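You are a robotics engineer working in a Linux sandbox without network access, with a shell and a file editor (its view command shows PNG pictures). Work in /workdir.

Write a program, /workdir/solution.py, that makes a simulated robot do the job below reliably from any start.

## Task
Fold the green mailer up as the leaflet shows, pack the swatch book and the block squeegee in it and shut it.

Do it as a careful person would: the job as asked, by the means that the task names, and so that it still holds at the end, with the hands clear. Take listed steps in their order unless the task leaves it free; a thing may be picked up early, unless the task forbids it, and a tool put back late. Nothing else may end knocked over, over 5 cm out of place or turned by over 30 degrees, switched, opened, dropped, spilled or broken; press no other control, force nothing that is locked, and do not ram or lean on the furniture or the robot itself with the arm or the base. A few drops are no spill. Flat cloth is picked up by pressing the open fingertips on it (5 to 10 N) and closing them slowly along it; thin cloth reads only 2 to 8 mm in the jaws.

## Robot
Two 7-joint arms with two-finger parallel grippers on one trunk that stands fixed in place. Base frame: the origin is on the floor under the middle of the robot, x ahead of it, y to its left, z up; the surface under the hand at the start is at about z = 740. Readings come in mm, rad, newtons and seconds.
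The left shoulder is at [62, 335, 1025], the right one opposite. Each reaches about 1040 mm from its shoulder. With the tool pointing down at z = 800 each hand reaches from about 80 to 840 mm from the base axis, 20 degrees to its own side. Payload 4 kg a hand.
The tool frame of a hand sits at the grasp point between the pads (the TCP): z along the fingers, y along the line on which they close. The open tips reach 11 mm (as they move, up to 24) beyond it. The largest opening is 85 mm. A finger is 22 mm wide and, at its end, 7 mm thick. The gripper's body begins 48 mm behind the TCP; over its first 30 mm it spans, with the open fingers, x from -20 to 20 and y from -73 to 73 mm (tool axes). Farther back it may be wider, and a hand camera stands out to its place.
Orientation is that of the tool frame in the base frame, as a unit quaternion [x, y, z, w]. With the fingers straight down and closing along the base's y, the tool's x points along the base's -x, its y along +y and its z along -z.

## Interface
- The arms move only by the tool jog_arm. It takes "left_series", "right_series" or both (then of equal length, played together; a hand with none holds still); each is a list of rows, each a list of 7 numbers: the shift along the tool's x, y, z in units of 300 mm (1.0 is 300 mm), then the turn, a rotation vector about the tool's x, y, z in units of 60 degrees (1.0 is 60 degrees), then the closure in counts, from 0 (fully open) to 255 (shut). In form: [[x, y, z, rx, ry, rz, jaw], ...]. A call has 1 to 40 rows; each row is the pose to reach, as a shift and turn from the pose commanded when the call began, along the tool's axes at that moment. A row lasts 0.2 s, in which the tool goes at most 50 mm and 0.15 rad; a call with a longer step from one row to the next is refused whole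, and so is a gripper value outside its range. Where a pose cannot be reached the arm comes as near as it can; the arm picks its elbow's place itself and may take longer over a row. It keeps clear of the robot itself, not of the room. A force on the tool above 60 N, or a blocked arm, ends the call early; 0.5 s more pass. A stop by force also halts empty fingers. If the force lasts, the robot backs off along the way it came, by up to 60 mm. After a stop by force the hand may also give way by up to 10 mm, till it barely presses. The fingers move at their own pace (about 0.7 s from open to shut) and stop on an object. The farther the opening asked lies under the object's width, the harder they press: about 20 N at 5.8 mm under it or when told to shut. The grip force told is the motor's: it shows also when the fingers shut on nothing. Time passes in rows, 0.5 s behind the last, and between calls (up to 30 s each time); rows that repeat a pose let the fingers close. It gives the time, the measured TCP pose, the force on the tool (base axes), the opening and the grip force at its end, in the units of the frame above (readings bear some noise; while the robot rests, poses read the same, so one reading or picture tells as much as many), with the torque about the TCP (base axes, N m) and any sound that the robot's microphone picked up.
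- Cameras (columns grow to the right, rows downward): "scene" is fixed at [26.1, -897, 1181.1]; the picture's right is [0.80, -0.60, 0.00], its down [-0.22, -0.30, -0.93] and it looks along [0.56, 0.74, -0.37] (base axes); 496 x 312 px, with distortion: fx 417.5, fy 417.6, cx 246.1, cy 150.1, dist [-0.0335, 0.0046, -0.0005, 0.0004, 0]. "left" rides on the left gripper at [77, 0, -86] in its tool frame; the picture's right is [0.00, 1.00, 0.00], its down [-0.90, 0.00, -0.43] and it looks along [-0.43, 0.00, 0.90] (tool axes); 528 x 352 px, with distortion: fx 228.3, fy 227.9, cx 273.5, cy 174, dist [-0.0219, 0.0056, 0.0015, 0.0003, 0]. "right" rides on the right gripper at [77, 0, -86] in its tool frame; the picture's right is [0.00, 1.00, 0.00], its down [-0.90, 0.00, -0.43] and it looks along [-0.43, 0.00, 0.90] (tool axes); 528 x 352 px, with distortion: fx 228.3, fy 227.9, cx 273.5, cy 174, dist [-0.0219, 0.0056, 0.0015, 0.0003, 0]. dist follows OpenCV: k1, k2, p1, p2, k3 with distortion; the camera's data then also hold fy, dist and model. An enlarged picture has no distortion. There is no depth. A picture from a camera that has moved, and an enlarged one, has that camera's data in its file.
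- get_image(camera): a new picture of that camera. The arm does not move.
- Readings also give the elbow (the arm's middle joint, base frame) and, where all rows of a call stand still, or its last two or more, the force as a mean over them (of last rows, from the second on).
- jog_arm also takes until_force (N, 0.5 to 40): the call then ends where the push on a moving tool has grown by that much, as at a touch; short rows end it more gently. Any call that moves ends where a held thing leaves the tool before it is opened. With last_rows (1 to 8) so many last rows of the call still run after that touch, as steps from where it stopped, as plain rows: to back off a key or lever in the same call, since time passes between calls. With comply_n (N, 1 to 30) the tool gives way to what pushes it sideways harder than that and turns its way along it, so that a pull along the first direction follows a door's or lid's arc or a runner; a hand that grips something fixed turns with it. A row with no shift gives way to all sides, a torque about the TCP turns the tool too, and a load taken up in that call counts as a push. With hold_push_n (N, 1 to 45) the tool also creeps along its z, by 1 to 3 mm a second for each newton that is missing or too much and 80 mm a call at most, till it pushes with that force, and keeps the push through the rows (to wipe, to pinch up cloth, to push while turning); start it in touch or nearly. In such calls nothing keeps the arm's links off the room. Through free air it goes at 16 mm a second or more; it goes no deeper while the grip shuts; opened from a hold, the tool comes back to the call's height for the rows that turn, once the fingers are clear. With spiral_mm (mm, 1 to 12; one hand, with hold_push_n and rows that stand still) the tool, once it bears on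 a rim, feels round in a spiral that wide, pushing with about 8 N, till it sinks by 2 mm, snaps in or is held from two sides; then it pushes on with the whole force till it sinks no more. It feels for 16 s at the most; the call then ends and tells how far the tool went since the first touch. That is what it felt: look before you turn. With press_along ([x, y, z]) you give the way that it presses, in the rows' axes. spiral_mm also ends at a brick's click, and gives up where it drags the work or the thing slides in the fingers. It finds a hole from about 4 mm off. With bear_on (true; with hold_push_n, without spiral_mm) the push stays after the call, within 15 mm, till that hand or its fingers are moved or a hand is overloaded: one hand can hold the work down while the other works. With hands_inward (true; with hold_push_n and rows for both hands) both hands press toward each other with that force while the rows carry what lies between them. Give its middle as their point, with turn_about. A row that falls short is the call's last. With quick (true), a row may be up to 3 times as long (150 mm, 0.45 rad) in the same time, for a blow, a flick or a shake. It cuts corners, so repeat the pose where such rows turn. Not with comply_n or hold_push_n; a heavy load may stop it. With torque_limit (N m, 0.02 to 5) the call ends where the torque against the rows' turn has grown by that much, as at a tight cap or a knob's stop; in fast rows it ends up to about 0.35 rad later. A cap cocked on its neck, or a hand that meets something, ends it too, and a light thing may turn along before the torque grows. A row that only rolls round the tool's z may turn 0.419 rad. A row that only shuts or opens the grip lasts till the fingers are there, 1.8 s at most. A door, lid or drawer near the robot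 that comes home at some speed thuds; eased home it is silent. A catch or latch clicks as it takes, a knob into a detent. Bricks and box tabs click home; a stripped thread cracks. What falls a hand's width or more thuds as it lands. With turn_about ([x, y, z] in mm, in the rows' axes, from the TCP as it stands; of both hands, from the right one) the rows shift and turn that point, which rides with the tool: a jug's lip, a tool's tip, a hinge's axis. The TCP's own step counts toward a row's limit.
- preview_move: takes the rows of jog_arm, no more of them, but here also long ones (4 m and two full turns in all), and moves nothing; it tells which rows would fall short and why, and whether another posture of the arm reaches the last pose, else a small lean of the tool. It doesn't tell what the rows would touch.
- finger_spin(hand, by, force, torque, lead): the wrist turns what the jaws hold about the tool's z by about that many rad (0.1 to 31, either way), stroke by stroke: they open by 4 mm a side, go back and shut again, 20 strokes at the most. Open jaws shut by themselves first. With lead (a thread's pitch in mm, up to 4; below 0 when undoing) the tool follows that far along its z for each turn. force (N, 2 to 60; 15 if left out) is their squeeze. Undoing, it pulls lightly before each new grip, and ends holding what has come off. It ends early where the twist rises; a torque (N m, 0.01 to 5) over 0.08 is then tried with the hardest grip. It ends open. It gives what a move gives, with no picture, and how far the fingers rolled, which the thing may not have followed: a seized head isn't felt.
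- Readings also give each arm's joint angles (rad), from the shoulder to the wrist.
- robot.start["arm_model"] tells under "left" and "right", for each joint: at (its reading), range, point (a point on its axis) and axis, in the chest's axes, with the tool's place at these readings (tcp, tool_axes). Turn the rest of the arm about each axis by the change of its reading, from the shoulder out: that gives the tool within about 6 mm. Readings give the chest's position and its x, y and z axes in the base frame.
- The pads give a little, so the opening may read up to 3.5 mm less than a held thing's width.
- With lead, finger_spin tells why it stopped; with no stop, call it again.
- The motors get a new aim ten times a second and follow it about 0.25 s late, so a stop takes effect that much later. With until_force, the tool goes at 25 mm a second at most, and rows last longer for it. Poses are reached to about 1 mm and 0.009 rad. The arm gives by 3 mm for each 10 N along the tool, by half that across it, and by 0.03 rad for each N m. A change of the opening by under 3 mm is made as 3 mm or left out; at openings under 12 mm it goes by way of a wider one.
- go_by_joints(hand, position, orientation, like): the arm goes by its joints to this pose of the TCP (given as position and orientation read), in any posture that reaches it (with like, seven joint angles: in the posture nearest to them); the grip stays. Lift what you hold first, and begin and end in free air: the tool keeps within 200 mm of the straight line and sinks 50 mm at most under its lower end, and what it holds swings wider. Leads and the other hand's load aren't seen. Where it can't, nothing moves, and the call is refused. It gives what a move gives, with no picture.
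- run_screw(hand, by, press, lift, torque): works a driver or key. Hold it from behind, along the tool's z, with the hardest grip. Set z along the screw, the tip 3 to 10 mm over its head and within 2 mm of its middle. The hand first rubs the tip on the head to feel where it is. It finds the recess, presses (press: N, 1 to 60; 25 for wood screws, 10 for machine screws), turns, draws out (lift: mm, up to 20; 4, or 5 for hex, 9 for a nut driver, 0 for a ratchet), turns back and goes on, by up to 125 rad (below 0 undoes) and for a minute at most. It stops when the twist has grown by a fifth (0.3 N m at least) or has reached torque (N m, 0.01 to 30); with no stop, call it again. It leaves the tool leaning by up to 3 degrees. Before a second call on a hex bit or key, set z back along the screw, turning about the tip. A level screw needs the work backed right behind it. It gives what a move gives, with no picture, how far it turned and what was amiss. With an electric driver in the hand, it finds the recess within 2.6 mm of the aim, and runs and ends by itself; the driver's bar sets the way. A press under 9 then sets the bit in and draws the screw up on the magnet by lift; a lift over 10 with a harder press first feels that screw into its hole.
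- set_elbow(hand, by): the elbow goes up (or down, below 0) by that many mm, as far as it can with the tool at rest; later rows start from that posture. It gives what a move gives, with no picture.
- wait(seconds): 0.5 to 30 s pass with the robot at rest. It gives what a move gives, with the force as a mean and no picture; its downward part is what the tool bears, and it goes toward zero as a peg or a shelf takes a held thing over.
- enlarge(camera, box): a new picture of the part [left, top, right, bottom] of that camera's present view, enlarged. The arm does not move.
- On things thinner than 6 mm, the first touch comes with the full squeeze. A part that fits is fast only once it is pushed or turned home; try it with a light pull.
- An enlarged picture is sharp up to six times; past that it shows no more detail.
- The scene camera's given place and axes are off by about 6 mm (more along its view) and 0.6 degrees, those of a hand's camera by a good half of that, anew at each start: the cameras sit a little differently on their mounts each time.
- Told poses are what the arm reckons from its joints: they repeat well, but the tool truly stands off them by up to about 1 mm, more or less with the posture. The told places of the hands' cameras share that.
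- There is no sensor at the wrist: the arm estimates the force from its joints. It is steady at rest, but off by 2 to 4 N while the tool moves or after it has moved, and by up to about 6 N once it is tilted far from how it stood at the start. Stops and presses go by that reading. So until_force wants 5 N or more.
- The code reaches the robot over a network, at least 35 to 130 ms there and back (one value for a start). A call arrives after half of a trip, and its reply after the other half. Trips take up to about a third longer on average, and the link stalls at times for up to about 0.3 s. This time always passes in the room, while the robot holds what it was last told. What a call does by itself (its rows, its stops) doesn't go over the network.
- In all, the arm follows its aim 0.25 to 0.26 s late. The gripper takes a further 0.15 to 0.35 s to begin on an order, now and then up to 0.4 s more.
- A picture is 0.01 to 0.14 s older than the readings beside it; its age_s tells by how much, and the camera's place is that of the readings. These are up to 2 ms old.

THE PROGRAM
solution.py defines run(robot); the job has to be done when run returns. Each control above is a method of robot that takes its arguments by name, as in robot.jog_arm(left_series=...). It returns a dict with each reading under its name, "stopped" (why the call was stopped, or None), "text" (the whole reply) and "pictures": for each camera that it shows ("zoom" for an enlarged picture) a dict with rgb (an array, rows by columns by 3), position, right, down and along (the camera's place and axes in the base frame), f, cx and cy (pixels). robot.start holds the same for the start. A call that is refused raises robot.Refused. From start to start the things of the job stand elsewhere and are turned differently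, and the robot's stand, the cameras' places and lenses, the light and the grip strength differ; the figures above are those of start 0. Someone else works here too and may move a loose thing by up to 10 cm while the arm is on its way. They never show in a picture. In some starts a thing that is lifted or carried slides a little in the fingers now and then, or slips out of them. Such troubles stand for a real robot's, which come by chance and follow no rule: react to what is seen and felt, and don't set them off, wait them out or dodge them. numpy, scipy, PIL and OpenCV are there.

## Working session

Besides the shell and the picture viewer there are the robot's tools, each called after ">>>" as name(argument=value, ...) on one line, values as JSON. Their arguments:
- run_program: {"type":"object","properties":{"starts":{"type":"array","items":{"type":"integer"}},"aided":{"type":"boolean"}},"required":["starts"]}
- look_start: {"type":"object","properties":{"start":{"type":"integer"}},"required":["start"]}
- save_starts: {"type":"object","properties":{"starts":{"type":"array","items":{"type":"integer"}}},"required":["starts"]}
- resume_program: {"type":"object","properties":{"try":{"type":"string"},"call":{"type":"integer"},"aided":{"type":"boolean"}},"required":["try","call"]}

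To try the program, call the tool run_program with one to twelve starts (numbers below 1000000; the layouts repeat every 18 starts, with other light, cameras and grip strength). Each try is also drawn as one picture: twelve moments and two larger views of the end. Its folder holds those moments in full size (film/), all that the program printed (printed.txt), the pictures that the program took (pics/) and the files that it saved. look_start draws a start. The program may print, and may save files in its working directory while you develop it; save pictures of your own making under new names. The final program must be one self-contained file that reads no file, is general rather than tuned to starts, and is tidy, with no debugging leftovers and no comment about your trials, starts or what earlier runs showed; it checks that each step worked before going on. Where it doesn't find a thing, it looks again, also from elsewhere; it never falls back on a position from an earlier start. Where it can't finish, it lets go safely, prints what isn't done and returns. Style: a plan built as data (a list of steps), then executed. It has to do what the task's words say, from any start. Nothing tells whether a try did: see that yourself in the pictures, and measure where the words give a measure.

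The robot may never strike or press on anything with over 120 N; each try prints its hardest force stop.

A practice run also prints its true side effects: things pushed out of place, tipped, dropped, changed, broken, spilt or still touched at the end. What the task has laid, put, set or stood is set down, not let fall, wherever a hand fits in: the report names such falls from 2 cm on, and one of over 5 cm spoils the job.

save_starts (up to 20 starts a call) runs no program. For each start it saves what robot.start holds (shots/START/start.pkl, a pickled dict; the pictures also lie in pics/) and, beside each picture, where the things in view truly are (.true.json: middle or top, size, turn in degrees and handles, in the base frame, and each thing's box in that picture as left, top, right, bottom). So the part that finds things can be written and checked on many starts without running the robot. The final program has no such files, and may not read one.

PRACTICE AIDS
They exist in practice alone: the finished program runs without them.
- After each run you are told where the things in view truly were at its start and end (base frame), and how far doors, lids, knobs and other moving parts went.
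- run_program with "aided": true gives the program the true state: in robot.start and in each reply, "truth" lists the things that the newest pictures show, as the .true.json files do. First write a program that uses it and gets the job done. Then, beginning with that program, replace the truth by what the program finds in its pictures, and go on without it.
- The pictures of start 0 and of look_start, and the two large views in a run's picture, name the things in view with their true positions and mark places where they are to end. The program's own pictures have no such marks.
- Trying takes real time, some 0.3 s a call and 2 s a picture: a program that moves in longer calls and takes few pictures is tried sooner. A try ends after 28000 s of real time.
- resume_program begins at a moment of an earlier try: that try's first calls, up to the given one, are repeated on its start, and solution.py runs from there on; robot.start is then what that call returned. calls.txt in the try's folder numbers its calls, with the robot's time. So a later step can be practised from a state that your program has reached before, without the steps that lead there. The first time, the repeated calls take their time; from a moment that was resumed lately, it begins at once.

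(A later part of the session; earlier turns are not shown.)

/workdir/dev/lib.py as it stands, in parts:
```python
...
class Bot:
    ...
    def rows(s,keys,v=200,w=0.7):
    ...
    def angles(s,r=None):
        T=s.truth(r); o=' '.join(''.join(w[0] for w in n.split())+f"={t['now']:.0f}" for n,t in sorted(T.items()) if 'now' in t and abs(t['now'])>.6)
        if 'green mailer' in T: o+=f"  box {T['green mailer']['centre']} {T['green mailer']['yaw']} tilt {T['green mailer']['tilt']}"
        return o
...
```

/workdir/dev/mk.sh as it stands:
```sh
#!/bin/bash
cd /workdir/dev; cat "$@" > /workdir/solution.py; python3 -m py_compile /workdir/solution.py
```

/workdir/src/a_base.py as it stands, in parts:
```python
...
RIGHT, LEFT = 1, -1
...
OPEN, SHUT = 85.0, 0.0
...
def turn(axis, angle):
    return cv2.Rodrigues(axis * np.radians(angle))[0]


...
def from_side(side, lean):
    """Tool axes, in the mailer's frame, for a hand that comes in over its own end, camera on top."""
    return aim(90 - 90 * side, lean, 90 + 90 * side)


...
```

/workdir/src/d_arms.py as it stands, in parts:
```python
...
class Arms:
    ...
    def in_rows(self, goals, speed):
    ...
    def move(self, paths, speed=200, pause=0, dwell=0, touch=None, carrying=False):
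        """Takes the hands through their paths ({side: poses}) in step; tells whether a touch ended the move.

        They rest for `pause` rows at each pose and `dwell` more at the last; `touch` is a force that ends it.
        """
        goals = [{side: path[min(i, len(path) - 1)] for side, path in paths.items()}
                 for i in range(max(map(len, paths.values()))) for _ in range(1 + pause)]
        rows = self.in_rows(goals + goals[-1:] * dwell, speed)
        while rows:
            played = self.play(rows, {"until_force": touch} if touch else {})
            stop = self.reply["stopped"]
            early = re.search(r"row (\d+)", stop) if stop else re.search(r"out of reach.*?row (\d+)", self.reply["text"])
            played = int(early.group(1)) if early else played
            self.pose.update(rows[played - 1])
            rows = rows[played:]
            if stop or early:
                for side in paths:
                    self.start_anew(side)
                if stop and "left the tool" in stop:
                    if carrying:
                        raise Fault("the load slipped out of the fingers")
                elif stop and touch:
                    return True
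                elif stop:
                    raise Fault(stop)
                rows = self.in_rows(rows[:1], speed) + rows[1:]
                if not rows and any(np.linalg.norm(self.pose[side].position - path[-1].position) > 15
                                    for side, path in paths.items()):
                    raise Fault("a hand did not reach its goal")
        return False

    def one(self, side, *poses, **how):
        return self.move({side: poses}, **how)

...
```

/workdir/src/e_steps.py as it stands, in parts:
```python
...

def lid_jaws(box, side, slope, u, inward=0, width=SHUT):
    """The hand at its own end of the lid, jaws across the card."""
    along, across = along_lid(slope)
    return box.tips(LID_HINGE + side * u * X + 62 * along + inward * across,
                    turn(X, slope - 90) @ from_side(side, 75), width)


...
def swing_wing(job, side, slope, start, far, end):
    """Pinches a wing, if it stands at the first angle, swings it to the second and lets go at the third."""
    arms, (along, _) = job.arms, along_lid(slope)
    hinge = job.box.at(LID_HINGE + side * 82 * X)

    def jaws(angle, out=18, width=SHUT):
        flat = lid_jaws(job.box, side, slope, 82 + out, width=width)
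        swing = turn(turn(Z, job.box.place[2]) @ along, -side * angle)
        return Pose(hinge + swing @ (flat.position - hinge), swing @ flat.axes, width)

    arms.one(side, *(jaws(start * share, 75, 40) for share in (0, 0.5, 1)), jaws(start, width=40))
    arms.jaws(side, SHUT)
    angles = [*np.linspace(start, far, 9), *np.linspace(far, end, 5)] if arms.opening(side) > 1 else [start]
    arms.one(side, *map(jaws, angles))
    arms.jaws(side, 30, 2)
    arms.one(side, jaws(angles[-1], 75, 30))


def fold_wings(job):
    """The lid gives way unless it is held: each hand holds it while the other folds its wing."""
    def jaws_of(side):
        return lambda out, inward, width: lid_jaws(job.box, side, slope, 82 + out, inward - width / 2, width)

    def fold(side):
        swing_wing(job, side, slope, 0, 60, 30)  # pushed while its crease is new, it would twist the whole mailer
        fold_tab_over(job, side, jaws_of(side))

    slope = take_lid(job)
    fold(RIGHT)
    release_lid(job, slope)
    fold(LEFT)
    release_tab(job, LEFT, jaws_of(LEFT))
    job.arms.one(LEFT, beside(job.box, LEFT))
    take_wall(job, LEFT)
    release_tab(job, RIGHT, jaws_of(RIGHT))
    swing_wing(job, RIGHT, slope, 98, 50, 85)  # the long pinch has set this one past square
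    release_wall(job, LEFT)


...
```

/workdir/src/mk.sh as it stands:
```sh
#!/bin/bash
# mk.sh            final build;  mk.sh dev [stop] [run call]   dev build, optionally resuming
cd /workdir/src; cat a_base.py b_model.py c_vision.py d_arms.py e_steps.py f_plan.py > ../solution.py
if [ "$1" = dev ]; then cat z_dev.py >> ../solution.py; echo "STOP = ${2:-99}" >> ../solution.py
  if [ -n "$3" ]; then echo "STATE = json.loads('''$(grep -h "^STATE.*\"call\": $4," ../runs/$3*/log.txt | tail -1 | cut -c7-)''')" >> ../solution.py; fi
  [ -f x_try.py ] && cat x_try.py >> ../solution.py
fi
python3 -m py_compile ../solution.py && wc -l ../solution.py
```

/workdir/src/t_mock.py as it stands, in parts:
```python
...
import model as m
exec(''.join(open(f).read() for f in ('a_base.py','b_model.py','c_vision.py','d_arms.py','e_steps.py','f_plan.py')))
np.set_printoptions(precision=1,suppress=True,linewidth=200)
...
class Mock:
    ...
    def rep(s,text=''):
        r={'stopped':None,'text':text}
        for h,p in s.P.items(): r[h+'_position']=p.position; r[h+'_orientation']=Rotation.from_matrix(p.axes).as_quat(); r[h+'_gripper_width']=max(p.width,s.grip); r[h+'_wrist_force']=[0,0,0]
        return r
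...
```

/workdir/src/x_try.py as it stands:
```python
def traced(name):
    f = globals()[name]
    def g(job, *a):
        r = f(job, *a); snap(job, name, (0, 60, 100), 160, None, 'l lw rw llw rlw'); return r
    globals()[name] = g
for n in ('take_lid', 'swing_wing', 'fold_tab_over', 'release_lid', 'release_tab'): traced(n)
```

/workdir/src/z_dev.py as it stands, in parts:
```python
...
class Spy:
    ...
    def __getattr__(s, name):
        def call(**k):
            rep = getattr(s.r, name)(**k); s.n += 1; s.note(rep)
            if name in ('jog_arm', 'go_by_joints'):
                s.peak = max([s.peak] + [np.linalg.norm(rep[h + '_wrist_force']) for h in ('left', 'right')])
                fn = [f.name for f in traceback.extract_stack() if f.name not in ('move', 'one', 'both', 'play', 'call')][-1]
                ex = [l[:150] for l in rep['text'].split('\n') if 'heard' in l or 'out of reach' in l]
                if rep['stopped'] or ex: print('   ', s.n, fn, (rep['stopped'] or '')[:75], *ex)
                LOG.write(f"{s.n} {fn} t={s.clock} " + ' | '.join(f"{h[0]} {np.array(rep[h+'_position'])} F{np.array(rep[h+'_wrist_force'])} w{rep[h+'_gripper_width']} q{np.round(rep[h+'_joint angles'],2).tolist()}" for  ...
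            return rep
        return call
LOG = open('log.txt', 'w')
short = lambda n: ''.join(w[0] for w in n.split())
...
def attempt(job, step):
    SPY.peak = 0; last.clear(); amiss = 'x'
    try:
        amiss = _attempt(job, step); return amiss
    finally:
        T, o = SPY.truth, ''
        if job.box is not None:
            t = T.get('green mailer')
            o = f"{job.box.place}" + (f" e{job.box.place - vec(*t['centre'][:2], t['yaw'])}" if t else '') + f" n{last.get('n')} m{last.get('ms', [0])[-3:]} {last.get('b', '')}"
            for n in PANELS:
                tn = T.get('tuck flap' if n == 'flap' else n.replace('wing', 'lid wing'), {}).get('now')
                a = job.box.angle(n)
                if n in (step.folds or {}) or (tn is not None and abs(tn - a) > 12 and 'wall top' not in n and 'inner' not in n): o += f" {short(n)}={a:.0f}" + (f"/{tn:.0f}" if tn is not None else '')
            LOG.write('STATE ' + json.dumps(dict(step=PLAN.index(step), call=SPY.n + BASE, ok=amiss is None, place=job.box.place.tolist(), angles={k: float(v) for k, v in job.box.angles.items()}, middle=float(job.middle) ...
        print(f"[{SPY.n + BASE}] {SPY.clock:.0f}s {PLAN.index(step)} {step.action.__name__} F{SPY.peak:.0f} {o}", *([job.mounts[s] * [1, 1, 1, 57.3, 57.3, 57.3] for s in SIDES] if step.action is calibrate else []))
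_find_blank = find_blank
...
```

```bash
cd /workdir/src; rm x_try.py; python3 - <<'E'
s=open('e_steps.py').read()
s=s.replace("def lid_jaws(box, side, slope, u, inward=0, width=SHUT):","def lid_jaws(box, side, slope, u, inward=0, width=SHUT, lean=75):")
s=s.replace("turn(X, slope - 90) @ from_side(side, 75), width)","turn(X, slope - 90) @ from_side(side, lean), width)")
s=s.replace("def jaws(angle, out=18, width=SHUT):","def jaws(angle, out=20, width=SHUT):")
s=s.replace("flat = lid_jaws(job.box, side, slope, 82 + out, width=width)","flat = lid_jaws(job.box, side, slope, 82 + out, 0, width, 50)")
s=s.replace("swing_wing(job, RIGHT, slope, 98, 50, 85)","swing_wing(job, RIGHT, slope, 95, 55, 85)")
open('e_steps.py','w').write(s)
s=open('d_arms.py').read()
s=s.replace("""        rows = self.in_rows(goals + goals[-1:] * dwell, speed)
        while rows:""","""        rows, hitches = self.in_rows(goals + goals[-1:] * dwell, speed), 0
        while rows:""")
s=s.replace("""                rows = self.in_rows(rows[:1], speed) + rows[1:]
                if not rows and any(np.linalg.norm(self.pose[side].position - path[-1].position) > 15
                                    for side, path in paths.items()):
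""","""                rows, hitches = self.in_rows(rows[:1], speed) + rows[1:], hitches + 1
                short = max(np.linalg.norm(self.pose[side].position - path[-1].position) for side, path in paths.items())
                if hitches > 40 or (not rows and short > 15):
""")
open('d_arms.py','w').write(s)
E
for x in 430 450 475 500; do echo XM $x; python3 t_mock.py $x 2>&1 | grep '^(' ; done
```

```text
XM 430
(4, 'lift_edge:791') {'hh': 18}
(14, 'views_from:534') {'rik': '0/j4:0.09'}
XM 450
(4, 'lift_edge:791') {'hh': 18}
(14, 'views_from:534') {'rik': '0/j4:0.10'}
XM 475
(4, 'lift_edge:791') {'hh': 18}
(15, 'shut_lid:1128') {'rik': '0/j7:0.12'}
XM 500
(1, 'slide_blank:742') {'rik': '0/j7:0.10'}
(1, 'slide_blank:743') {'rik': '0/j7:0.12'}
(4, 'lift_edge:791') {'hh': 18}
(15, 'shut_lid:1128') {'rik': '0/j7:0.12'}
```

```bash
cd /workdir/src; python3 - <<'E'
s=open('e_steps.py').read()
s=s.replace("    arms.one(side, jaws(angles[-1], 75, 30))","    arms.one(side, *(jaws(angles[-1] * share, 75, 30) for share in (1, 0.5, 0)))")
open('e_steps.py','w').write(s)
s=open('z_dev.py').read()
s=s.replace("if rep['stopped'] or ex: print('   ', s.n, fn, (rep['stopped'] or '')[:75], *ex)","if rep['stopped'] or ex: print('   ', s.n, fn, (rep['stopped'] or '')[:75], *ex, file=STEPS, flush=True)")
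s=s.replace("LOG = open('log.txt', 'w')","LOG = open('log.txt', 'w'); STEPS = open('steps.txt', 'w')")
s=s.replace("if step.action is calibrate else []))","if step.action is calibrate else []), '' if amiss is None else f'!! {amiss}', file=STEPS, flush=True)")
open('z_dev.py','w').write(s)
E
python3 t_mock.py 430 2>&1 | grep '^('; ./mk.sh dev
```

```text
(4, 'lift_edge:791') {'hh': 18}
1290 ../solution.py
```

>>> run_program(starts=[1,2,3,4,5,6], aided=true)

```text
start 1: the program ran to its end; ended at 484 s after 274 calls; force stops 0; side effects: none; picture: runs/051_start1/film.png
truly, at the start (base frame, mm): green mailer middle [494.0, -57.0, 741.0], turned -25.0 degrees; swatch book middle [359.0, 186.0, 749.0], turned 172.0 degrees; green mailer inside top [495.0, -53.0, 743.0], turned -25.0 degrees; block squeegee middle [518.0, -344.0, 748.0], turned -1.0 degrees; green mailer left lid wing middle [471.0, 144.0, 741.0], turned to 0.0 degrees (shut 90.0, open 0.0); green mailer tuck flap middle [600.0, 174.0, 741.0], turned to -0.0 degrees (shut 90.0, open 0.0); green mailer lid middle [566.0, 100.0, 741.0], turned to -0.0 degrees (shut 90.0, open 0.0); green mailer left back ear middle [425.0, 69.0, 741.0], turned to 0.0 degrees (shut 90.0, open 0.0); green mailer back wall middle [530.0, 23.0, 741.0], turned to -0.0 degrees (shut 90.0, open 0.0); green mailer right lid wing middle [661.0, 57.0, 741.0], turned to 0.0 degrees (shut 90.0, open 0.0); green mailer right front ear middle [563.0, -182.0, 741.0], turned to -0.0 degrees (shut 90.0, open 0.0); green mailer front wall middle [458.0, -136.0, 741.0], turned to 0.0 degrees (shut 90.0, open 0.0); green mailer left outer wall middle [381.0, -5.0, 741.0], turned to -0.0 degrees (shut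 90.0, open 0.0); green mailer right back ear middle [634.0, -27.0, 741.0], turned to 0.0 degrees (shut 90.0, open 0.0); green mailer left wall top middle [350.0, 9.0, 741.0], turned to 0.0 degrees (shut 90.0, open 0.0); green mailer left inner wall middle [320.0, 23.0, 741.0], turned to 0.0 degrees (shut 90.0, open 0.0)
truly, at the end (base frame, mm): green mailer middle [465.0, -38.0, 741.0], turned -99.0 degrees; swatch book middle [363.0, 384.0, 749.0], turned -179.0 degrees; green mailer inside top [469.0, -38.0, 743.0], turned -99.0 degrees; block squeegee middle [519.0, -384.0, 748.0], turned 0.0 degrees; green mailer right lid wing middle [510.0, -150.0, 858.0], turned to 0.1 degrees (shut 90.0, open 0.0); green mailer right wall top middle [451.0, -127.0, 802.0], turned to 92.7 degrees (shut 90.0, open 0.0); green mailer tuck flap middle [532.0, -48.0, 939.0], turned to -0.5 degrees (shut 90.0, open 0.0); green mailer right back ear middle [483.0, -132.0, 771.0], turned to 89.5 degrees (shut 90.0, open 0.0); green mailer right outer wall middle [451.0, -130.0, 772.0], turned to 89.5 degrees (shut 90.0, open 0.0); green mailer right inner wall middle [452.0, -123.0, 772.0], turned to 86.6 degrees (shut 90.0, open 0.0); green mailer left lid wing middle [542.0, 56.0, 858.0], turned to 0.1 degrees (shut 90.0, open 0.0); green mailer right front ear middle [419.0, -122.0, 771.0], turned to 89.5 degrees (shut 90.0, open 0.0); green mailer lid middle [526.0, -47.0, 857.0], turned to -3.0 degrees (shut 90.0, open 0.0); green mailer left inner wall middle [486.0, 97.0, 772.0], turned to 35.4 degrees (shut 90.0, open 0.0); green mailer left wall top middle [488.0, 115.0, 745.0], turned to 91.6 degrees (shut 90.0, open 0.0); green mailer left back ear middle [516.0, 59.0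, 771.0], turned to 58.5 degrees (shut 90.0, open 0.0)
truly, parts that move: green mailer left lid wing turns from 90 (shut) to 0 (open) degrees: 0 at the start, 0 to 0.3 on the way, 0.1 at the end; green mailer tuck flap turns from 90 (shut) to 0 (open) degrees: -0 at the start, -22.1 to 62.4 on the way, -0.5 at the end; green mailer lid turns from 90 (shut) to 0 (open) degrees: -0 at the start, -15.9 to 6.3 on the way, -3 at the end; green mailer left back ear turns from 90 (shut) to 0 (open) degrees: 0 at the start, -76.2 to 103.2 on the way, 58.5 at the end; green mailer back wall turns from 90 (shut) to 0 (open) degrees: -0 at the start, -0 to 162.1 on the way, 88.8 at the end; green mailer right lid wing turns from 90 (shut) to 0 (open) degrees: 0 at the start, 0 to 0.2 on the way, 0.1 at the end; green mailer right front ear turns from 90 (shut) to 0 (open) degrees: -0 at the start, -68.1 to 172 on the way, 89.5 at the end; green mailer front wall turns from 90 (shut) to 0 (open) degrees: 0 at the start, 0 to 158 on the way, 88.6 at the end
fold the left ears in: the left hand does not feel two layers of card
roll the left side wall in: the tabs were not heard to click
roll the left side wall in: the tabs were not heard to click
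roll the left side wall in: the tabs were not heard to click
Gave up: it failed 3 times. at roll the left side wall in

start 2: the program ran to its end; ended at 636 s after 327 calls; force stops 0; side effects: none; picture: runs/051_start2/film.png
truly, at the start (base frame, mm): green mailer middle [525.0, 70.0, 741.0], turned 108.0 degrees; swatch book middle [420.0, 403.0, 749.0], turned -158.0 degrees; green mailer inside top [521.0, 69.0, 743.0], turned 108.0 degrees; block squeegee middle [628.0, -201.0, 748.0], turned -67.0 degrees; green mailer left inner wall middle [585.0, -111.0, 741.0], turned to 0.0 degrees (shut 90.0, open 0.0); green mailer left wall top middle [575.0, -80.0, 741.0], turned to 0.0 degrees (shut 90.0, open 0.0); green mailer left back ear middle [480.0, -66.0, 741.0], turned to 0.0 degrees (shut 90.0, open 0.0); green mailer left outer wall middle [564.0, -48.0, 741.0], turned to -0.0 degrees (shut 90.0, open 0.0); green mailer left lid wing middle [394.0, -84.0, 741.0], turned to 0.0 degrees (shut 90.0, open 0.0); green mailer right inner wall middle [465.0, 251.0, 741.0], turned to 0.0 degrees (shut 90.0, open 0.0); green mailer right wall top middle [475.0, 220.0, 741.0], turned to 0.0 degrees (shut 90.0, open 0.0); green mailer left front ear middle [642.0, -12.0, 741.0], turned to -0.0 degrees (shut 90.0, open 0.0); green mailer right outer wall middle [486.0, 188.0, 741.0], turned to -0.0 degrees (shut 90.0, open 0.0); green mailer right front ear middle [570.0, 206.0, 741.0], turned to -0.0 degrees (shut 90.0, open 0.0); green mailer back wall middle [442.0, 42.0, 741.0], turned to -0.0 degrees (shut 90.0, open 0.0); green mailer right back ear middle [407.0, 152.0, 741.0], turned to 0.0 degrees (shut 90.0, open 0.0)
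truly, at the end (base frame, mm): green mailer right wall top middle [476.0, -95.0, 803.0], turned to 81.2 degrees (shut 90.0, open 0.0); green mailer left wall top middle [473.0, 85.0, 802.0], turned to 92.0 degrees (shut 90.0, open 0.0); green mailer right outer wall middle [476.0, -99.0, 772.0], turned to 89.6 degrees (shut 90.0, open 0.0); green mailer right lid wing middle [476.0, -87.0, 778.0], turned to 89.1 degrees (shut 90.0, open 0.0); green mailer right inner wall middle [476.0, -92.0, 774.0], turned to 98.1 degrees (shut 90.0, open 0.0); green mailer left outer wall middle [473.0, 88.0, 772.0], turned to 89.6 degrees (shut 90.0, open 0.0); green mailer left lid wing middle [474.0, 76.0, 778.0], turned to 91.7 degrees (shut 90.0, open 0.0); green mailer left inner wall middle [473.0, 81.0, 772.0], turned to 87.3 degrees (shut 90.0, open 0.0); green mailer lid middle [475.0, -5.0, 800.0], turned to 91.4 degrees (shut 90.0, open 0.0); green mailer front wall middle [417.0, -6.0, 772.0], turned to 89.4 degrees (shut 90.0, open 0.0); green mailer back wall middle [530.0, -4.0, 772.0], turned to 90.9 degrees (shut 90.0, open 0.0)
truly, parts that move: green mailer left inner wall turns from 90 (shut) to 0 (open) degrees: 0 at the start, 0 to 109.6 on the way, 87.3 at the end; green mailer left wall top turns from 90 (shut) to 0 (open) degrees: 0 at the start, -0.4 to 99 on the way, 92 at the end; green mailer left back ear turns from 90 (shut) to 0 (open) degrees: 0 at the start, -75.2 to 172 on the way, 89.5 at the end; green mailer left outer wall turns from 90 (shut) to 0 (open) degrees: -0 at the start, -3.4 to 90.4 on the way, 89.6 at the end; green mailer left lid wing turns from 90 (shut) to 0 (open) degrees: 0 at the start, -0.3 to 172 on the way, 91.7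 at the end; green mailer right inner wall turns from 90 (shut) to 0 (open) degrees: 0 at the start, 0 to 108.7 on the way, 98.1 at the end; green mailer right wall top turns from 90 (shut) to 0 (open) degrees: 0 at the start, -0.3 to 98.8 on the way, 81.2 at the end; green mailer left front ear turns from 90 (shut) to 0 (open) degrees: -0 at the start, -68.9 to 172 on the way, 89.5 at the end
fold the flap: the flap stands at 46 degrees
DONE

start 3: the program ran to its end; ended at 288 s after 156 calls; force stops 0; side effects: none; picture: runs/051_start3/film.png
truly, at the start (base frame, mm): green mailer middle [580.0, 0.0, 741.0], turned -8.0 degrees; swatch book middle [469.0, 356.0, 749.0], turned -170.0 degrees; green mailer inside top [581.0, 4.0, 743.0], turned -8.0 degrees; block squeegee middle [488.0, -357.0, 748.0], turned 107.0 degrees; green mailer left lid wing middle [500.0, 186.0, 741.0], turned to 0.0 degrees (shut 90.0, open 0.0); green mailer tuck flap middle [615.0, 252.0, 741.0], turned to -0.0 degrees (shut 90.0, open 0.0); green mailer lid middle [604.0, 171.0, 741.0], turned to -0.0 degrees (shut 90.0, open 0.0); green mailer left back ear middle [478.0, 101.0, 741.0], turned to 0.0 degrees (shut 90.0, open 0.0); green mailer left front ear middle [454.0, -68.0, 741.0], turned to -0.0 degrees (shut 90.0, open 0.0); green mailer back wall middle [592.0, 87.0, 741.0], turned to -0.0 degrees (shut 90.0, open 0.0); green mailer right lid wing middle [707.0, 157.0, 741.0], turned to 0.0 degrees (shut 90.0, open 0.0); green mailer front wall middle [568.0, -85.0, 741.0], turned to 0.0 degrees (shut 90.0, open 0.0); green mailer left outer wall middle [457.0, 18.0, 741.0], turned to -0.0 degrees (shut 90.0, open 0.0); green mailer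 left wall top middle [424.0, 22.0, 741.0], turned to -0.0 degrees (shut 90.0, open 0.0); green mailer left inner wall middle [391.0, 27.0, 741.0], turned to -0.0 degrees (shut 90.0, open 0.0); green mailer right back ear middle [706.0, 69.0, 741.0], turned to 0.0 degrees (shut 90.0, open 0.0)
truly, at the end (base frame, mm): green mailer middle [498.0, -73.0, 741.0], turned -73.0 degrees; swatch book middle [471.0, 383.0, 749.0], turned 180.0 degrees; green mailer inside top [501.0, -72.0, 743.0], turned -73.0 degrees; block squeegee middle [489.0, -384.0, 748.0], turned 180.0 degrees; green mailer right lid wing middle [584.0, -156.0, 858.0], turned to 0.1 degrees (shut 90.0, open 0.0); green mailer right front ear middle [461.0, -200.0, 770.0], turned to -34.7 degrees (shut 90.0, open 0.0); green mailer tuck flap middle [559.0, -55.0, 939.0], turned to -3.6 degrees (shut 90.0, open 0.0); green mailer right wall top middle [544.0, -224.0, 742.0], turned to 0.3 degrees (shut 90.0, open 0.0); green mailer right inner wall middle [553.0, -256.0, 742.0], turned to 0.2 degrees (shut 90.0, open 0.0); green mailer right outer wall middle [534.0, -192.0, 742.0], turned to 0.1 degrees (shut 90.0, open 0.0); green mailer lid middle [554.0, -56.0, 857.0], turned to -2.5 degrees (shut 90.0, open 0.0); green mailer left lid wing middle [523.0, 44.0, 858.0], turned to 0.1 degrees (shut 90.0, open 0.0); green mailer right back ear middle [598.0, -158.0, 771.0], turned to -36.1 degrees (shut 90.0, open 0.0); green mailer front wall middle [442.0, -90.0, 772.0], turned to 86.9 degrees (shut 90.0, open 0.0); green mailer left inner wall middle [442.0, 109.0, 742.0], turned to 0.0 degrees (shut 90.0, open 0.0); green mailer left back ear middle [526.0, 54.0, 771.0], turned to -18.0 degrees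 (shut 90.0, open 0.0)
truly, parts that move: green mailer left lid wing turns from 90 (shut) to 0 (open) degrees: 0 at the start, 0 to 0.2 on the way, 0.1 at the end; green mailer tuck flap turns from 90 (shut) to 0 (open) degrees: -0 at the start, -22.2 to 63.8 on the way, -3.6 at the end; green mailer lid turns from 90 (shut) to 0 (open) degrees: -0 at the start, -16.4 to 5.5 on the way, -2.5 at the end; green mailer left back ear turns from 90 (shut) to 0 (open) degrees: 0 at the start, -77.5 to 0.2 on the way, -18 at the end; green mailer left front ear turns from 90 (shut) to 0 (open) degrees: -0 at the start, -71.4 to 172 on the way, 96.5 at the end; green mailer back wall turns from 90 (shut) to 0 (open) degrees: -0 at the start, -0 to 162.3 on the way, 90 at the end; green mailer right lid wing turns from 90 (shut) to 0 (open) degrees: 0 at the start, 0 to 0.2 on the way, 0.1 at the end; green mailer front wall turns from 90 (shut) to 0 (open) degrees: 0 at the start, 0 to 159.1 on the way, 86.9 at the end
fold the left ears in: the left hand does not feel two layers of card
fold the left ears in: the left back ear stands at -42 degrees
fold the left ears in: the left hand does not feel two layers of card
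Gave up: it failed 3 times. at fold the left ears in

start 4: the program ran to its end; ended at 511 s after 280 calls; force stops 0; side effects: none; picture: runs/051_start4/film.png
truly, at the start (base frame, mm): green mailer middle [478.0, 57.0, 741.0], turned 167.0 degrees; swatch book middle [557.0, 363.0, 749.0], turned -108.0 degrees; green mailer inside top [477.0, 53.0, 743.0], turned 167.0 degrees; block squeegee middle [390.0, -337.0, 748.0], turned -116.0 degrees; green mailer lid middle [440.0, -112.0, 741.0], turned to -0.0 degrees (shut 90.0, open 0.0); green mailer tuck flap middle [422.0, -191.0, 741.0], turned to -0.0 degrees (shut 90.0, open 0.0); green mailer right front ear middle [384.0, 165.0, 741.0], turned to -0.0 degrees (shut 90.0, open 0.0); green mailer front wall middle [497.0, 141.0, 741.0], turned to 0.0 degrees (shut 90.0, open 0.0); green mailer left lid wing middle [542.0, -135.0, 741.0], turned to 0.0 degrees (shut 90.0, open 0.0); green mailer back wall middle [459.0, -28.0, 741.0], turned to -0.0 degrees (shut 90.0, open 0.0); green mailer right lid wing middle [338.0, -90.0, 741.0], turned to 0.0 degrees (shut 90.0, open 0.0); green mailer left back ear middle [571.0, -52.0, 741.0], turned to 0.0 degrees (shut 90.0, open 0.0); green mailer right back ear middle [347.0, -2.0, 741.0], turned to 0.0 degrees (shut 90.0, open 0.0); green mailer left front ear middle [608.0, 115.0, 741.0], turned to -0.0 degrees (shut 90.0, open 0.0); green mailer right outer wall middle [357.0, 84.0, 741.0], turned to -0.0 degrees (shut 90.0, open 0.0); green mailer right wall top middle [324.0, 91.0, 741.0], turned to -0.0 degrees (shut 90.0, open 0.0)
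truly, at the end (base frame, mm): green mailer middle [463.0, 9.0, 741.0], turned -89.0 degrees; swatch book middle [561.0, 384.0, 749.0], turned -180.0 degrees; green mailer inside top [467.0, 9.0, 743.0], turned -89.0 degrees; block squeegee middle [397.0, -383.0, 748.0], turned 0.0 degrees; green mailer left lid wing middle [537.0, 116.0, 856.0], turned to 0.1 degrees (shut 90.0, open 0.0); green mailer right lid wing middle [542.0, -93.0, 856.0], turned to 0.1 degrees (shut 90.0, open 0.0); green mailer right inner wall middle [467.0, -129.0, 775.0], turned to 29.4 degrees (shut 90.0, open 0.0); green mailer left inner wall middle [458.0, 200.0, 743.0], turned to 0.3 degrees (shut 90.0, open 0.0); green mailer left wall top middle [459.0, 167.0, 742.0], turned to 0.6 degrees (shut 90.0, open 0.0); green mailer right wall top middle [467.0, -145.0, 746.0], turned to 91.7 degrees (shut 90.0, open 0.0); green mailer left back ear middle [497.0, 99.0, 774.0], turned to 91.1 degrees (shut 90.0, open 0.0); green mailer right back ear middle [526.0, -104.0, 771.0], turned to 3.0 degrees (shut 90.0, open 0.0); green mailer left front ear middle [429.0, 98.0, 771.0], turned to 90.9 degrees (shut 90.0, open 0.0); green mailer left outer wall middle [460.0, 133.0, 742.0], turned to 0.7 degrees (shut 90.0, open 0.0); green mailer right outer wall middle [467.0, -115.0, 742.0], turned to 1.0 degrees (shut 90.0, open 0.0); green mailer right front ear middle [434.0, -81.0, 771.0], turned to 90.7 degrees (shut 90.0, open 0.0)
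truly, parts that move: green mailer lid turns from 90 (shut) to 0 (open) degrees: -0 at the start, -17 to 5.6 on the way, -3.4 at the end; green mailer tuck flap turns from 90 (shut) to 0 (open) degrees: -0 at the start, -22.1 to 65.5 on the way, 3.1 at the end; green mailer right front ear turns from 90 (shut) to 0 (open) degrees: -0 at the start, -72.8 to 172 on the way, 90.7 at the end; green mailer front wall turns from 90 (shut) to 0 (open) degrees: 0 at the start, 0 to 159.5 on the way, 88.9 at the end; green mailer left lid wing turns from 90 (shut) to 0 (open) degrees: 0 at the start, -0.1 to 0.2 on the way, 0.1 at the end; green mailer back wall turns from 90 (shut) to 0 (open) degrees: -0 at the start, -0.1 to 162.5 on the way, 81.8 at the end; green mailer right lid wing turns from 90 (shut) to 0 (open) degrees: 0 at the start, -0.1 to 0.2 on the way, 0.1 at the end; green mailer left back ear turns from 90 (shut) to 0 (open) degrees: 0 at the start, -78.3 to 172 on the way, 91.1 at the end
fold the right ears in: the right hand does not feel two layers of card
roll the right side wall in: the tabs were not heard to click
roll the right side wall in: the tabs were not heard to click
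roll the right side wall in: the tabs were not heard to click
Gave up: it failed 3 times. at roll the right side wall in

start 5: the program ran to its end; ended at 217 s after 114 calls; force stops 0; side effects: none; picture: runs/051_start5/film.png
truly, at the start (base frame, mm): green mailer middle [506.0, -91.0, 741.0], turned -66.0 degrees; swatch book middle [721.0, 180.0, 749.0], turned 177.0 degrees; green mailer inside top [509.0, -90.0, 743.0], turned -66.0 degrees; block squeegee middle [667.0, -314.0, 748.0], turned -143.0 degrees; green mailer right inner wall middle [584.0, -266.0, 741.0], turned to 0.0 degrees (shut 90.0, open 0.0); green mailer right front ear middle [475.0, -231.0, 741.0], turned to -0.0 degrees (shut 90.0, open 0.0); green mailer right wall top middle [570.0, -235.0, 741.0], turned to 0.0 degrees (shut 90.0, open 0.0); green mailer right outer wall middle [556.0, -205.0, 741.0], turned to -0.0 degrees (shut 90.0, open 0.0); green mailer right back ear middle [631.0, -161.0, 741.0], turned to 0.0 degrees (shut 90.0, open 0.0); green mailer left inner wall middle [427.0, 83.0, 741.0], turned to 0.0 degrees (shut 90.0, open 0.0); green mailer front wall middle [427.0, -127.0, 741.0], turned to 0.0 degrees (shut 90.0, open 0.0); green mailer left wall top middle [441.0, 53.0, 741.0], turned to 0.0 degrees (shut 90.0, open 0.0); green mailer left outer wall middle [455.0, 22.0, 741.0], turned to -0.0 degrees (shut 90.0, open 0.0); green mailer left back ear middle [537.0, 49.0, 741.0], turned to 0.0 degrees (shut 90.0, open 0.0); green mailer left front ear middle [380.0, -22.0, 741.0], turned to -0.0 degrees (shut 90.0, open 0.0); green mailer left lid wing middle [621.0, 75.0, 741.0], turned to 0.0 degrees (shut 90.0, open 0.0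)
truly, at the end (base frame, mm): green mailer middle [575.0, -52.0, 741.0], turned -1.0 degrees; swatch book middle [783.0, 302.0, 749.0], turned -180.0 degrees; green mailer inside top [575.0, -48.0, 743.0], turned -1.0 degrees; block squeegee middle [725.0, -335.0, 748.0], turned 0.0 degrees; green mailer tuck flap middle [579.0, 202.0, 742.0], turned to 0.0 degrees (shut 90.0, open 0.0); green mailer front wall middle [574.0, -139.0, 742.0], turned to 0.0 degrees (shut 90.0, open 0.0); green mailer lid middle [578.0, 120.0, 742.0], turned to -0.0 degrees (shut 90.0, open 0.0); green mailer right front ear middle [689.0, -140.0, 742.0], turned to 0.2 degrees (shut 90.0, open 0.0); green mailer left front ear middle [459.0, -136.0, 742.0], turned to 0.1 degrees (shut 90.0, open 0.0); green mailer left lid wing middle [473.0, 123.0, 742.0], turned to 0.1 degrees (shut 90.0, open 0.0); green mailer right lid wing middle [682.0, 119.0, 742.0], turned to 0.2 degrees (shut 90.0, open 0.0); green mailer back wall middle [577.0, 35.0, 742.0], turned to 0.0 degrees (shut 90.0, open 0.0); green mailer right outer wall middle [699.0, -54.0, 742.0], turned to 0.2 degrees (shut 90.0, open 0.0); green mailer left outer wall middle [451.0, -50.0, 742.0], turned to 0.0 degrees (shut 90.0, open 0.0); green mailer left back ear middle [462.0, 35.0, 742.0], turned to 0.2 degrees (shut 90.0, open 0.0); green mailer right back ear middle [691.0, 32.0, 742.0], turned to 0.3 degrees (shut 90.0, open 0.0)
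truly, parts that move: green mailer right inner wall turns from 90 (shut) to 0 (open) degrees: 0 at the start, 0 to 0.1 on the way, 0 at the end; green mailer right front ear turns from 90 (shut) to 0 (open) degrees: -0 at the start, -0 to 0.2 on the way, 0.2 at the end; green mailer right wall top turns from 90 (shut) to 0 (open) degrees: 0 at the start, 0 to 0.5 on the way, 0.4 at the end; green mailer right outer wall turns from 90 (shut) to 0 (open) degrees: -0 at the start, -0 to 0.2 on the way, 0.2 at the end; green mailer right back ear turns from 90 (shut) to 0 (open) degrees: 0 at the start, 0 to 0.3 on the way, 0.3 at the end; green mailer left inner wall turns from 90 (shut) to 0 (open) degrees: 0 at the start, 0 to 0 on the way, 0 at the end; green mailer front wall turns from 90 (shut) to 0 (open) degrees: 0 at the start, 0 to 0.2 on the way, 0 at the end; green mailer left wall top turns from 90 (shut) to 0 (open) degrees: 0 at the start, 0 to 0 on the way, 0 at the end
raise the front wall: the front wall stands at -1 degrees
raise the front wall: the front wall stands at -1 degrees
raise the front wall: the front wall stands at -2 degrees
Gave up: it failed 3 times. at raise the front wall

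start 6: the program ran to its end; ended at 564 s after 297 calls; force stops 0; side effects: none; picture: runs/051_start6/film.png
truly, at the start (base frame, mm): green mailer middle [508.0, 48.0, 741.0], turned 42.0 degrees; swatch book middle [628.0, 413.0, 749.0], turned -67.0 degrees; green mailer inside top [505.0, 51.0, 743.0], turned 42.0 degrees; block squeegee middle [657.0, -326.0, 748.0], turned 156.0 degrees; green mailer right lid wing middle [469.0, 247.0, 741.0], turned to 0.0 degrees (shut 90.0, open 0.0); green mailer right back ear middle [536.0, 189.0, 741.0], turned to 0.0 degrees (shut 90.0, open 0.0); green mailer lid middle [392.0, 176.0, 741.0], turned to -0.0 degrees (shut 90.0, open 0.0); green mailer left front ear middle [480.0, -92.0, 741.0], turned to -0.0 degrees (shut 90.0, open 0.0); green mailer back wall middle [450.0, 113.0, 741.0], turned to -0.0 degrees (shut 90.0, open 0.0); green mailer right outer wall middle [600.0, 131.0, 741.0], turned to -0.0 degrees (shut 90.0, open 0.0); green mailer right wall top middle [625.0, 154.0, 741.0], turned to 0.0 degrees (shut 90.0, open 0.0); green mailer tuck flap middle [338.0, 237.0, 741.0], turned to -0.0 degrees (shut 90.0, open 0.0); green mailer right inner wall middle [650.0, 176.0, 741.0], turned to 0.0 degrees (shut 90.0, open 0.0); green mailer left wall top middle [391.0, -58.0, 741.0], turned to 0.0 degrees (shut 90.0, open 0.0); green mailer left inner wall middle [366.0, -80.0, 741.0], turned to 0.0 degrees (shut 90.0, open 0.0); green mailer left outer wall middle [416.0, -35.0, 741.0], turned to -0.0 degrees (shut 90.0, open 0.0)
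truly, at the end (base frame, mm): green mailer right wall top middle [467.0, -94.0, 802.0], turned to 93.6 degrees (shut 90.0, open 0.0); green mailer left wall top middle [465.0, 87.0, 802.0], turned to 91.7 degrees (shut 90.0, open 0.0); green mailer right outer wall middle [467.0, -97.0, 772.0], turned to 89.6 degrees (shut 90.0, open 0.0); green mailer right lid wing middle [467.0, -86.0, 778.0], turned to 89.2 degrees (shut 90.0, open 0.0); green mailer right inner wall middle [467.0, -90.0, 772.0], turned to 85.8 degrees (shut 90.0, open 0.0); green mailer left outer wall middle [465.0, 90.0, 772.0], turned to 89.6 degrees (shut 90.0, open 0.0); green mailer left lid wing middle [466.0, 78.0, 778.0], turned to 91.7 degrees (shut 90.0, open 0.0); green mailer left inner wall middle [465.0, 83.0, 772.0], turned to 87.7 degrees (shut 90.0, open 0.0); green mailer lid middle [466.0, -4.0, 800.0], turned to 91.4 degrees (shut 90.0, open 0.0); green mailer back wall middle [522.0, -3.0, 772.0], turned to 90.9 degrees (shut 90.0, open 0.0); green mailer front wall middle [409.0, -4.0, 772.0], turned to 89.4 degrees (shut 90.0, open 0.0)
truly, parts that move: green mailer right lid wing turns from 90 (shut) to 0 (open) degrees: 0 at the start, -0.5 to 172 on the way, 89.2 at the end; green mailer right back ear turns from 90 (shut) to 0 (open) degrees: 0 at the start, -74.3 to 172 on the way, 89.5 at the end; green mailer lid turns from 90 (shut) to 0 (open) degrees: -0 at the start, -71.7 to 91.5 on the way, 91.4 at the end; green mailer left front ear turns from 90 (shut) to 0 (open) degrees: -0 at the start, -72.7 to 172 on the way, 89.5 at the end; green mailer back wall turns from 90 (shut) to 0 (open) degrees: -0 at the start, -0.1 to 161.6 on the way, 90.9 at the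 end; green mailer right outer wall turns from 90 (shut) to 0 (open) degrees: -0 at the start, -0 to 90.4 on the way, 89.6 at the end; green mailer right wall top turns from 90 (shut) to 0 (open) degrees: 0 at the start, 0 to 98.4 on the way, 93.6 at the end; green mailer tuck flap turns from 90 (shut) to 0 (open) degrees: -0 at the start, -21.6 to 126.4 on the way, 88.1 at the end
shut the lid: the lid stands at 103 degrees
DONE
```

```bash
cd /workdir
for s in 1 3 4 5; do echo == $s; grep -v "^    .*set_down\|left the tool" runs/051_start$s/steps.txt | head -9 | tail -8 | cut -c1-235; done;  echo == 2; grep "roll\|flap" runs/051_start2/steps.txt | cut -c1-200; echo == 6;  grep "shut" runs/051_start6/steps.txt | cut -c1-200
```

```text
== 1
[53] 84s 1 lay_out F14 [481.  -45.9  -1.7] e[ 1.  -0.9  0.3] n200 m[0.027, 0.029, 0.028] [[510, -17, -25], [510, -17, -25], [482, -1, -2]] 
[65] 101s 2 calibrate F3 [478.7 -45.1  -2.4] e[-1.3 -0.1 -0.4] n1164 m[0.014]  [ 0.5  2.5 -3.3 -0.3  0.  -0.5] [ 5.3  3.2 -2.6 -0.2  0.4 -0.2] 
[81] 132s 3 raise_front_wall F25 [480.  -44.6  -2.3] e[-1.   0.4 -0.3] n368 m[0.013]  fw=90/90 rfe=-33/-33 lfe=-33/-33 
[106] 190s 4 raise_back_wall F31 [479.8 -47.2  -3.1] e[-1.2  0.8 -0.1] n241 m[0.02]  bw=92/94 l=3/-2 f=-22/3 rbe=-43/-37 lbe=-36/-37 
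[114] 206s 5 turn_to_front F3 [473.9   0.7 -90.6] e[-2.1  1.7 -0.6] n213 m[0.041]  
[134] 238s 6 fold_ears F12 [463.4 -32.  -96.1] e[-1.6  2.  -0.1] n309 m[0.025]  lfe=89/91 lbe=89/53 !! the left hand does not feel two layers of card
[143] 249s 6 fold_ears F4 [464.2 -33.  -96.9] e[-1.8  1.  -0.9] n277 m[0.023]  lfe=89/91 lbe=89/53 
[164] 281s 7 fold_ears F6 [462.1 -33.9 -97.3] e[-1.9  1.1 -0.3] n295 m[0.019]  rfe=89/91 rbe=90/92 lbe=89/53 
== 3
[45] 75s 1 lay_out F15 [575.4 -36.2  -1.6] e[ 2.4  2.8 -0.6] n305 m[0.011, 0.012, 0.014] [[590, 48, -8], [589, 48, -8], [577, 9, -2]] 
[57] 93s 2 calibrate F2 [573.1 -39.2  -1.7] e[ 0.1 -0.2 -0.7] n1209 m[0.012]  [-2.2  2.5  6.1 -0.2 -0.1 -0.1] [ 0.8  0.8  4.3 -0.7 -0.1 -0. ] 
[73] 127s 3 raise_front_wall F23 [573.8 -39.1  -1.5] e[-0.2 -0.1 -0.5] n351 m[0.013]  fw=92/90 rfe=-38/-35 lfe=-38/-35 
[99] 189s 4 raise_back_wall F31 [574.9 -42.1  -2.3] e[-0.1 -1.1 -0.3] n264 m[0.016]  fw=93/80 bw=96/96 l=-3/-3 f=15/3 rbe=-43/-40 lbe=-44/-40 
[107] 206s 5 turn_to_front F4 [476.9  -0.5 -90.1] e[-0.1 -1.5 -0.1] n311 m[0.022]  
    122 let_go stopped in row 1 (left hand): the force on the tool changed by as much as w
[127] 240s 6 fold_ears F12 [480.3 -34.3 -79.4] e[ 1.3  1.7 -0.4] n206 m[0.073]  lfe=-25/92 lbe=89/-40 !! the left hand does not feel two layers of card
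[142] 264s 6 fold_ears F5 [482.7 -37.6 -79.5] e[ 0.7 -1.6 -0.5] n291 m[0.023]  lfe=89/97 lbe=-42/-40 !! the left back ear stands at -42 degrees
== 4
[78] 139s 1 lay_out F19 [476.2 -45.    0.6] e[-2.8  3.  -0.4] n215 m[0.017, 0.02, 0.02] [[465, 14, 167], [465, 14, 167], [468, 5, 105], [477, -3, 52], [474, -1, 5], [476, 0, 1]] 
[90] 156s 2 calibrate F3 [478.2 -47.2   0.3] e[-0.8  0.8 -0.7] n1212 m[0.011]  [ 2.1  4.6 -3.1 -0.2 -0.  -0.3] [ 1.3  1.  -3.6 -0.3  0.2 -0.1] 
[106] 190s 3 raise_front_wall F26 [478.9 -47.4   0.5] e[-1.1  0.6 -0.5] n352 m[0.014]  fw=92/90 rfe=-38/-36 lfe=-39/-36 
[132] 249s 4 raise_back_wall F34 [479.  -49.1  -0.4] e[-1.   0.9 -0.4] n266 m[0.021]  fw=94/80 bw=93/96 l=1/-3 f=3/3 rbe=-44/-41 lbe=-43/-41 
[140] 265s 5 turn_to_front F3 [469.8   0.6 -90. ] e[-0.2  0.6  0. ] n279 m[0.034]  
[161] 296s 6 fold_ears F5 [466.9   0.6 -89.9] e[-1.1  0.6  0.1] n289 m[0.031]  lfe=89/91 lbe=90/91 
    174 let_go stopped in row 1 (right hand): the force on the tool changed by as much as 
[181] 334s 7 fold_ears F16 [466.4   9.5 -87.9] e[-0.6  0.5  0.1] n285 m[0.017]  rfe=89/92 rbe=89/10 !! the right hand does not feel two layers of card
== 5
[2] 16s 0 take_posture F4  
[57] 107s 1 lay_out F15 [575.6 -48.3  -0.9] e[1.6 2.7 0.1] n286 m[0.01, 0.014, 0.014] [[548, -70, -66], [548, -70, -66], [582, -17, -7], [576, -3, -1]] 
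[69] 124s 2 calibrate F8 [574.2 -50.3  -1. ] e[ 0.2  0.7 -0. ] n1231 m[0.012]  [-0.5  3.9  2.6 -0.3  0.1  0.1] [-0.2  3.1 -0.5 -0.6  0.  -0.3] 
[84] 156s 3 raise_front_wall F19 [574.5 -50.9  -1. ] e[-0.5  0.1 -0. ] n350 m[0.01]  fw=-1/-0 rfe=0/0 lfe=0/0 !! the front wall stands at -1 degrees
[99] 187s 3 raise_front_wall F20 [574.6 -51.1  -1. ] e[-0.4  0.9 -0. ] n353 m[0.011]  fw=-1/-0 rfe=0/0 lfe=-0/0 !! the front wall stands at -1 degrees
[114] 217s 3 raise_front_wall F21 [575.1 -51.3  -0.8] e[0.1 0.7 0.2] n347 m[0.011]  fw=-2/0 rfe=0/0 lfe=0/0 !! the front wall stands at -2 degrees
== 2
    171 roll_side_wall  heard: click, click
[177] 325s 8 roll_side_wall F8 [471.3  -1.6 -89.7] e[-0.7  1.4  0.3] n282 m[0.016]  row=91/90 rwt=89/80 riw=90/99 
    190 roll_side_wall  heard: click, click
[197] 365s 9 roll_side_wall F26 [471.   -2.6 -89.8] e[-1.   0.4  0.2] n327 m[0.007]  low=91/90 lwt=97/93 liw=91/86 
[262] 493s 13 fold_flap F5 [472.   -1.9 -89.4] e[0.  0.1 0.6] n393 m[0.062]  l=-15/-18 f=46/67 !! the flap stands at 46 degrees
[274] 526s 13 fold_flap F6 [474.8  -2.5 -89.1] e[-0.2  0.5 -0.1] n286 m[0.044]  l=-14/-18 f=68/70 
== 6
[288] 548s 15 shut_lid F19 [465.3  -3.3 -89.5] e[-0.7  0.7 -0.5] n373 m[0.011]  l=103/91 f=88/88 !! the lid stands at 103 degrees
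[297] 564s 15 shut_lid F19 [465.   -3.2 -89.6] e[-1.   0.8 -0.6] n447 m[0.014]  l=89/91 f=88/88 
```

```bash
cd /workdir; for p in "5 70 77" "5 85 90" "3 58 64" "4 91 97"; do set -- $p; echo == $1; grep -v STATE runs/051_start$1/log.txt | awk -v a=$2 -v b=$3 '($1>=a && $1<=b)' | sed 's/ q\[[^]]*\]//g; s/t=[0-9.]* //' | cut -c1-200; done
```

```text
== 5
70 raise_front_wall l [600.7 -22.2 875.9] F[ 2.9 -0.2 -1.9] w85.3 | r [ 596.5 -180.7  885.8] F[0.9 1.2 1. ] w0.0
71 raise_front_wall l [601.8 -22.8 757.5] F[-0.6  1.8 19. ] w85.5 | r [ 595.7 -179.9  764.4] F[ 3.1  2.8 -1.8] w0.0
72 lift_edge l [601.8 -22.8 757.5] F[-0.6  1.7 18.8] w85.5 | r [ 596.9 -165.5  766.3] F[ 1.3 -1.   1.5] w0.0
73 lift_edge l [601.8 -22.8 757.5] F[-0.5  1.6 18.7] w85.5 | r [ 596.5 -132.5  816.2] F[ 2.4  0.7 -1.1] w0.0
74 lift_edge l [601.9 -22.8 757.5] F[-0.6  1.8 18.8] w85.5 | r [ 595.6 -180.4  824.4] F[ 2.1 -0.4 -1.1] w0.0
75 raise_front_wall l [601.9 -22.9 757.5] F[-1.   1.4 18.4] w85.5 | r [ 596.  -166.4  771.4] F[ 4.   0.2 -2.4] w0.0
76 fold_wall_over l [601.9 -22.9 757.5] F[-0.9  1.6 18.4] w85.5 | r [597.1 -77.  790.7] F[ 3.4 -0.8 -1.8] w0.0
77 fold_wall_over l [602.  -22.9 757.5] F[-0.9  1.7 18.5] w85.5 | r [598.  -77.5 783. ] F[ 3.5 -0.4 -0.8] w0.0
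== 5
85 raise_front_wall l [600.8 -23.3 875.7] F[ 0.6 -0.9 -0.5] w85.3 | r [ 596.7 -180.9  885.5] F[ 3.2  2.  -2.9] w0.0
86 raise_front_wall l [601.9 -23.6 757.7] F[-0.7  1.3 19.8] w85.5 | r [ 596.  -180.5  763.9] F[ 1.7  1.2 -3.6] w0.0
87 lift_edge l [601.9 -23.6 757.7] F[-0.5  1.2 19.6] w85.5 | r [ 596.3 -165.2  766.4] F[ 0.5 -2.4  1.6] w0.0
88 lift_edge l [601.9 -23.6 757.7] F[-0.7  1.3 20. ] w85.5 | r [ 596.7 -133.1  816.2] F[ 3.  -0.4 -2.3] w0.0
89 lift_edge l [601.9 -23.6 757.7] F[-1.   1.7 20.2] w85.5 | r [ 596.  -180.8  823.9] F[ 2.1  0.4 -0.3] w0.0
90 raise_front_wall l [602.  -23.7 757.7] F[-0.5  0.9 19.7] w85.5 | r [ 596.5 -166.9  771.3] F[ 3.7 -1.6 -2. ] w0.0
== 3
58 raise_front_wall l [599.  -12.  875.4] F[1.  0.1 0. ] w85.1 | r [ 595.8 -169.9  885. ] F[-0.6  0.5  1.6] w0.0
59 raise_front_wall l [599.  -13.  757.8] F[-3.4  3.1 21.5] w85.6 | r [ 596.5 -170.5  763.9] F[-0.4  2.7  2.9] w0.0
60 lift_edge l [599.1 -13.  757.8] F[-3.4  3.4 21.5] w85.6 | r [ 597.2 -162.2  763.9] F[-1.9 -8.5  4.3] w0.0
61 lift_edge l [599.2 -12.9 757.8] F[-3.1  3.3 21.3] w85.6 | r [ 598.2 -128.2  818.4] F[-3.3 -7.2  7.8] w0.0
62 lift_edge l [599.2 -12.9 757.7] F[-3.5  4.  22. ] w85.6 | r [ 595.7 -170.3  823. ] F[ 0.5  0.3 -0.8] w0.0
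63 raise_front_wall l [599.3 -13.  757.7] F[-2.9  2.9 21.2] w85.6 | r [ 596.1 -157.6  769.7] F[ 0.1 -2.   0.4] w0.0
64 fold_wall_over l [599.4 -13.  757.7] F[-2.9  3.4 21.3] w85.6 | r [600.1 -72.8 793.4] F[ -1.8 -10.8   6.1] w0.0
== 4
91 raise_front_wall l [503.7 -19.3 877.2] F[-0.4 -0.5  1.4] w85.1 | r [ 502.  -175.3  884.7] F[ 0.7 -1.5 -0.8] w0.0
92 raise_front_wall l [504.5 -20.5 757.7] F[-4.4  2.  24.9] w85.5 | r [ 501.9 -175.4  764. ] F[0.9 1.  0.7] w0.0
93 lift_edge l [504.6 -20.3 757.7] F[-4.4  2.3 24.7] w85.5 | r [ 501.6 -169.7  763.9] F[ -1.5 -14.6   2.1] w0.0
94 lift_edge l [504.8 -20.1 757.7] F[-4.2  2.3 24.4] w85.5 | r [ 501.6 -132.3  819.9] F[-1.5 -7.2  9. ] w0.0
95 lift_edge l [504.8 -20.1 757.7] F[-4.3  2.3 24.7] w85.5 | r [ 501.7 -175.1  823.9] F[-1.5  1.4  1.6] w0.0
96 raise_front_wall l [504.8 -20.1 757.6] F[-3.8  2.  25.3] w85.5 | r [ 501.8 -161.4  770.6] F[ 0.  -1.  -0.4] w0.0
97 fold_wall_over l [504.9 -20.2 757.6] F[-3.7  2.4 25.1] w85.5 | r [502.1 -77.4 794.7] F[ -3.5 -11.1   5.5] w0.0
```

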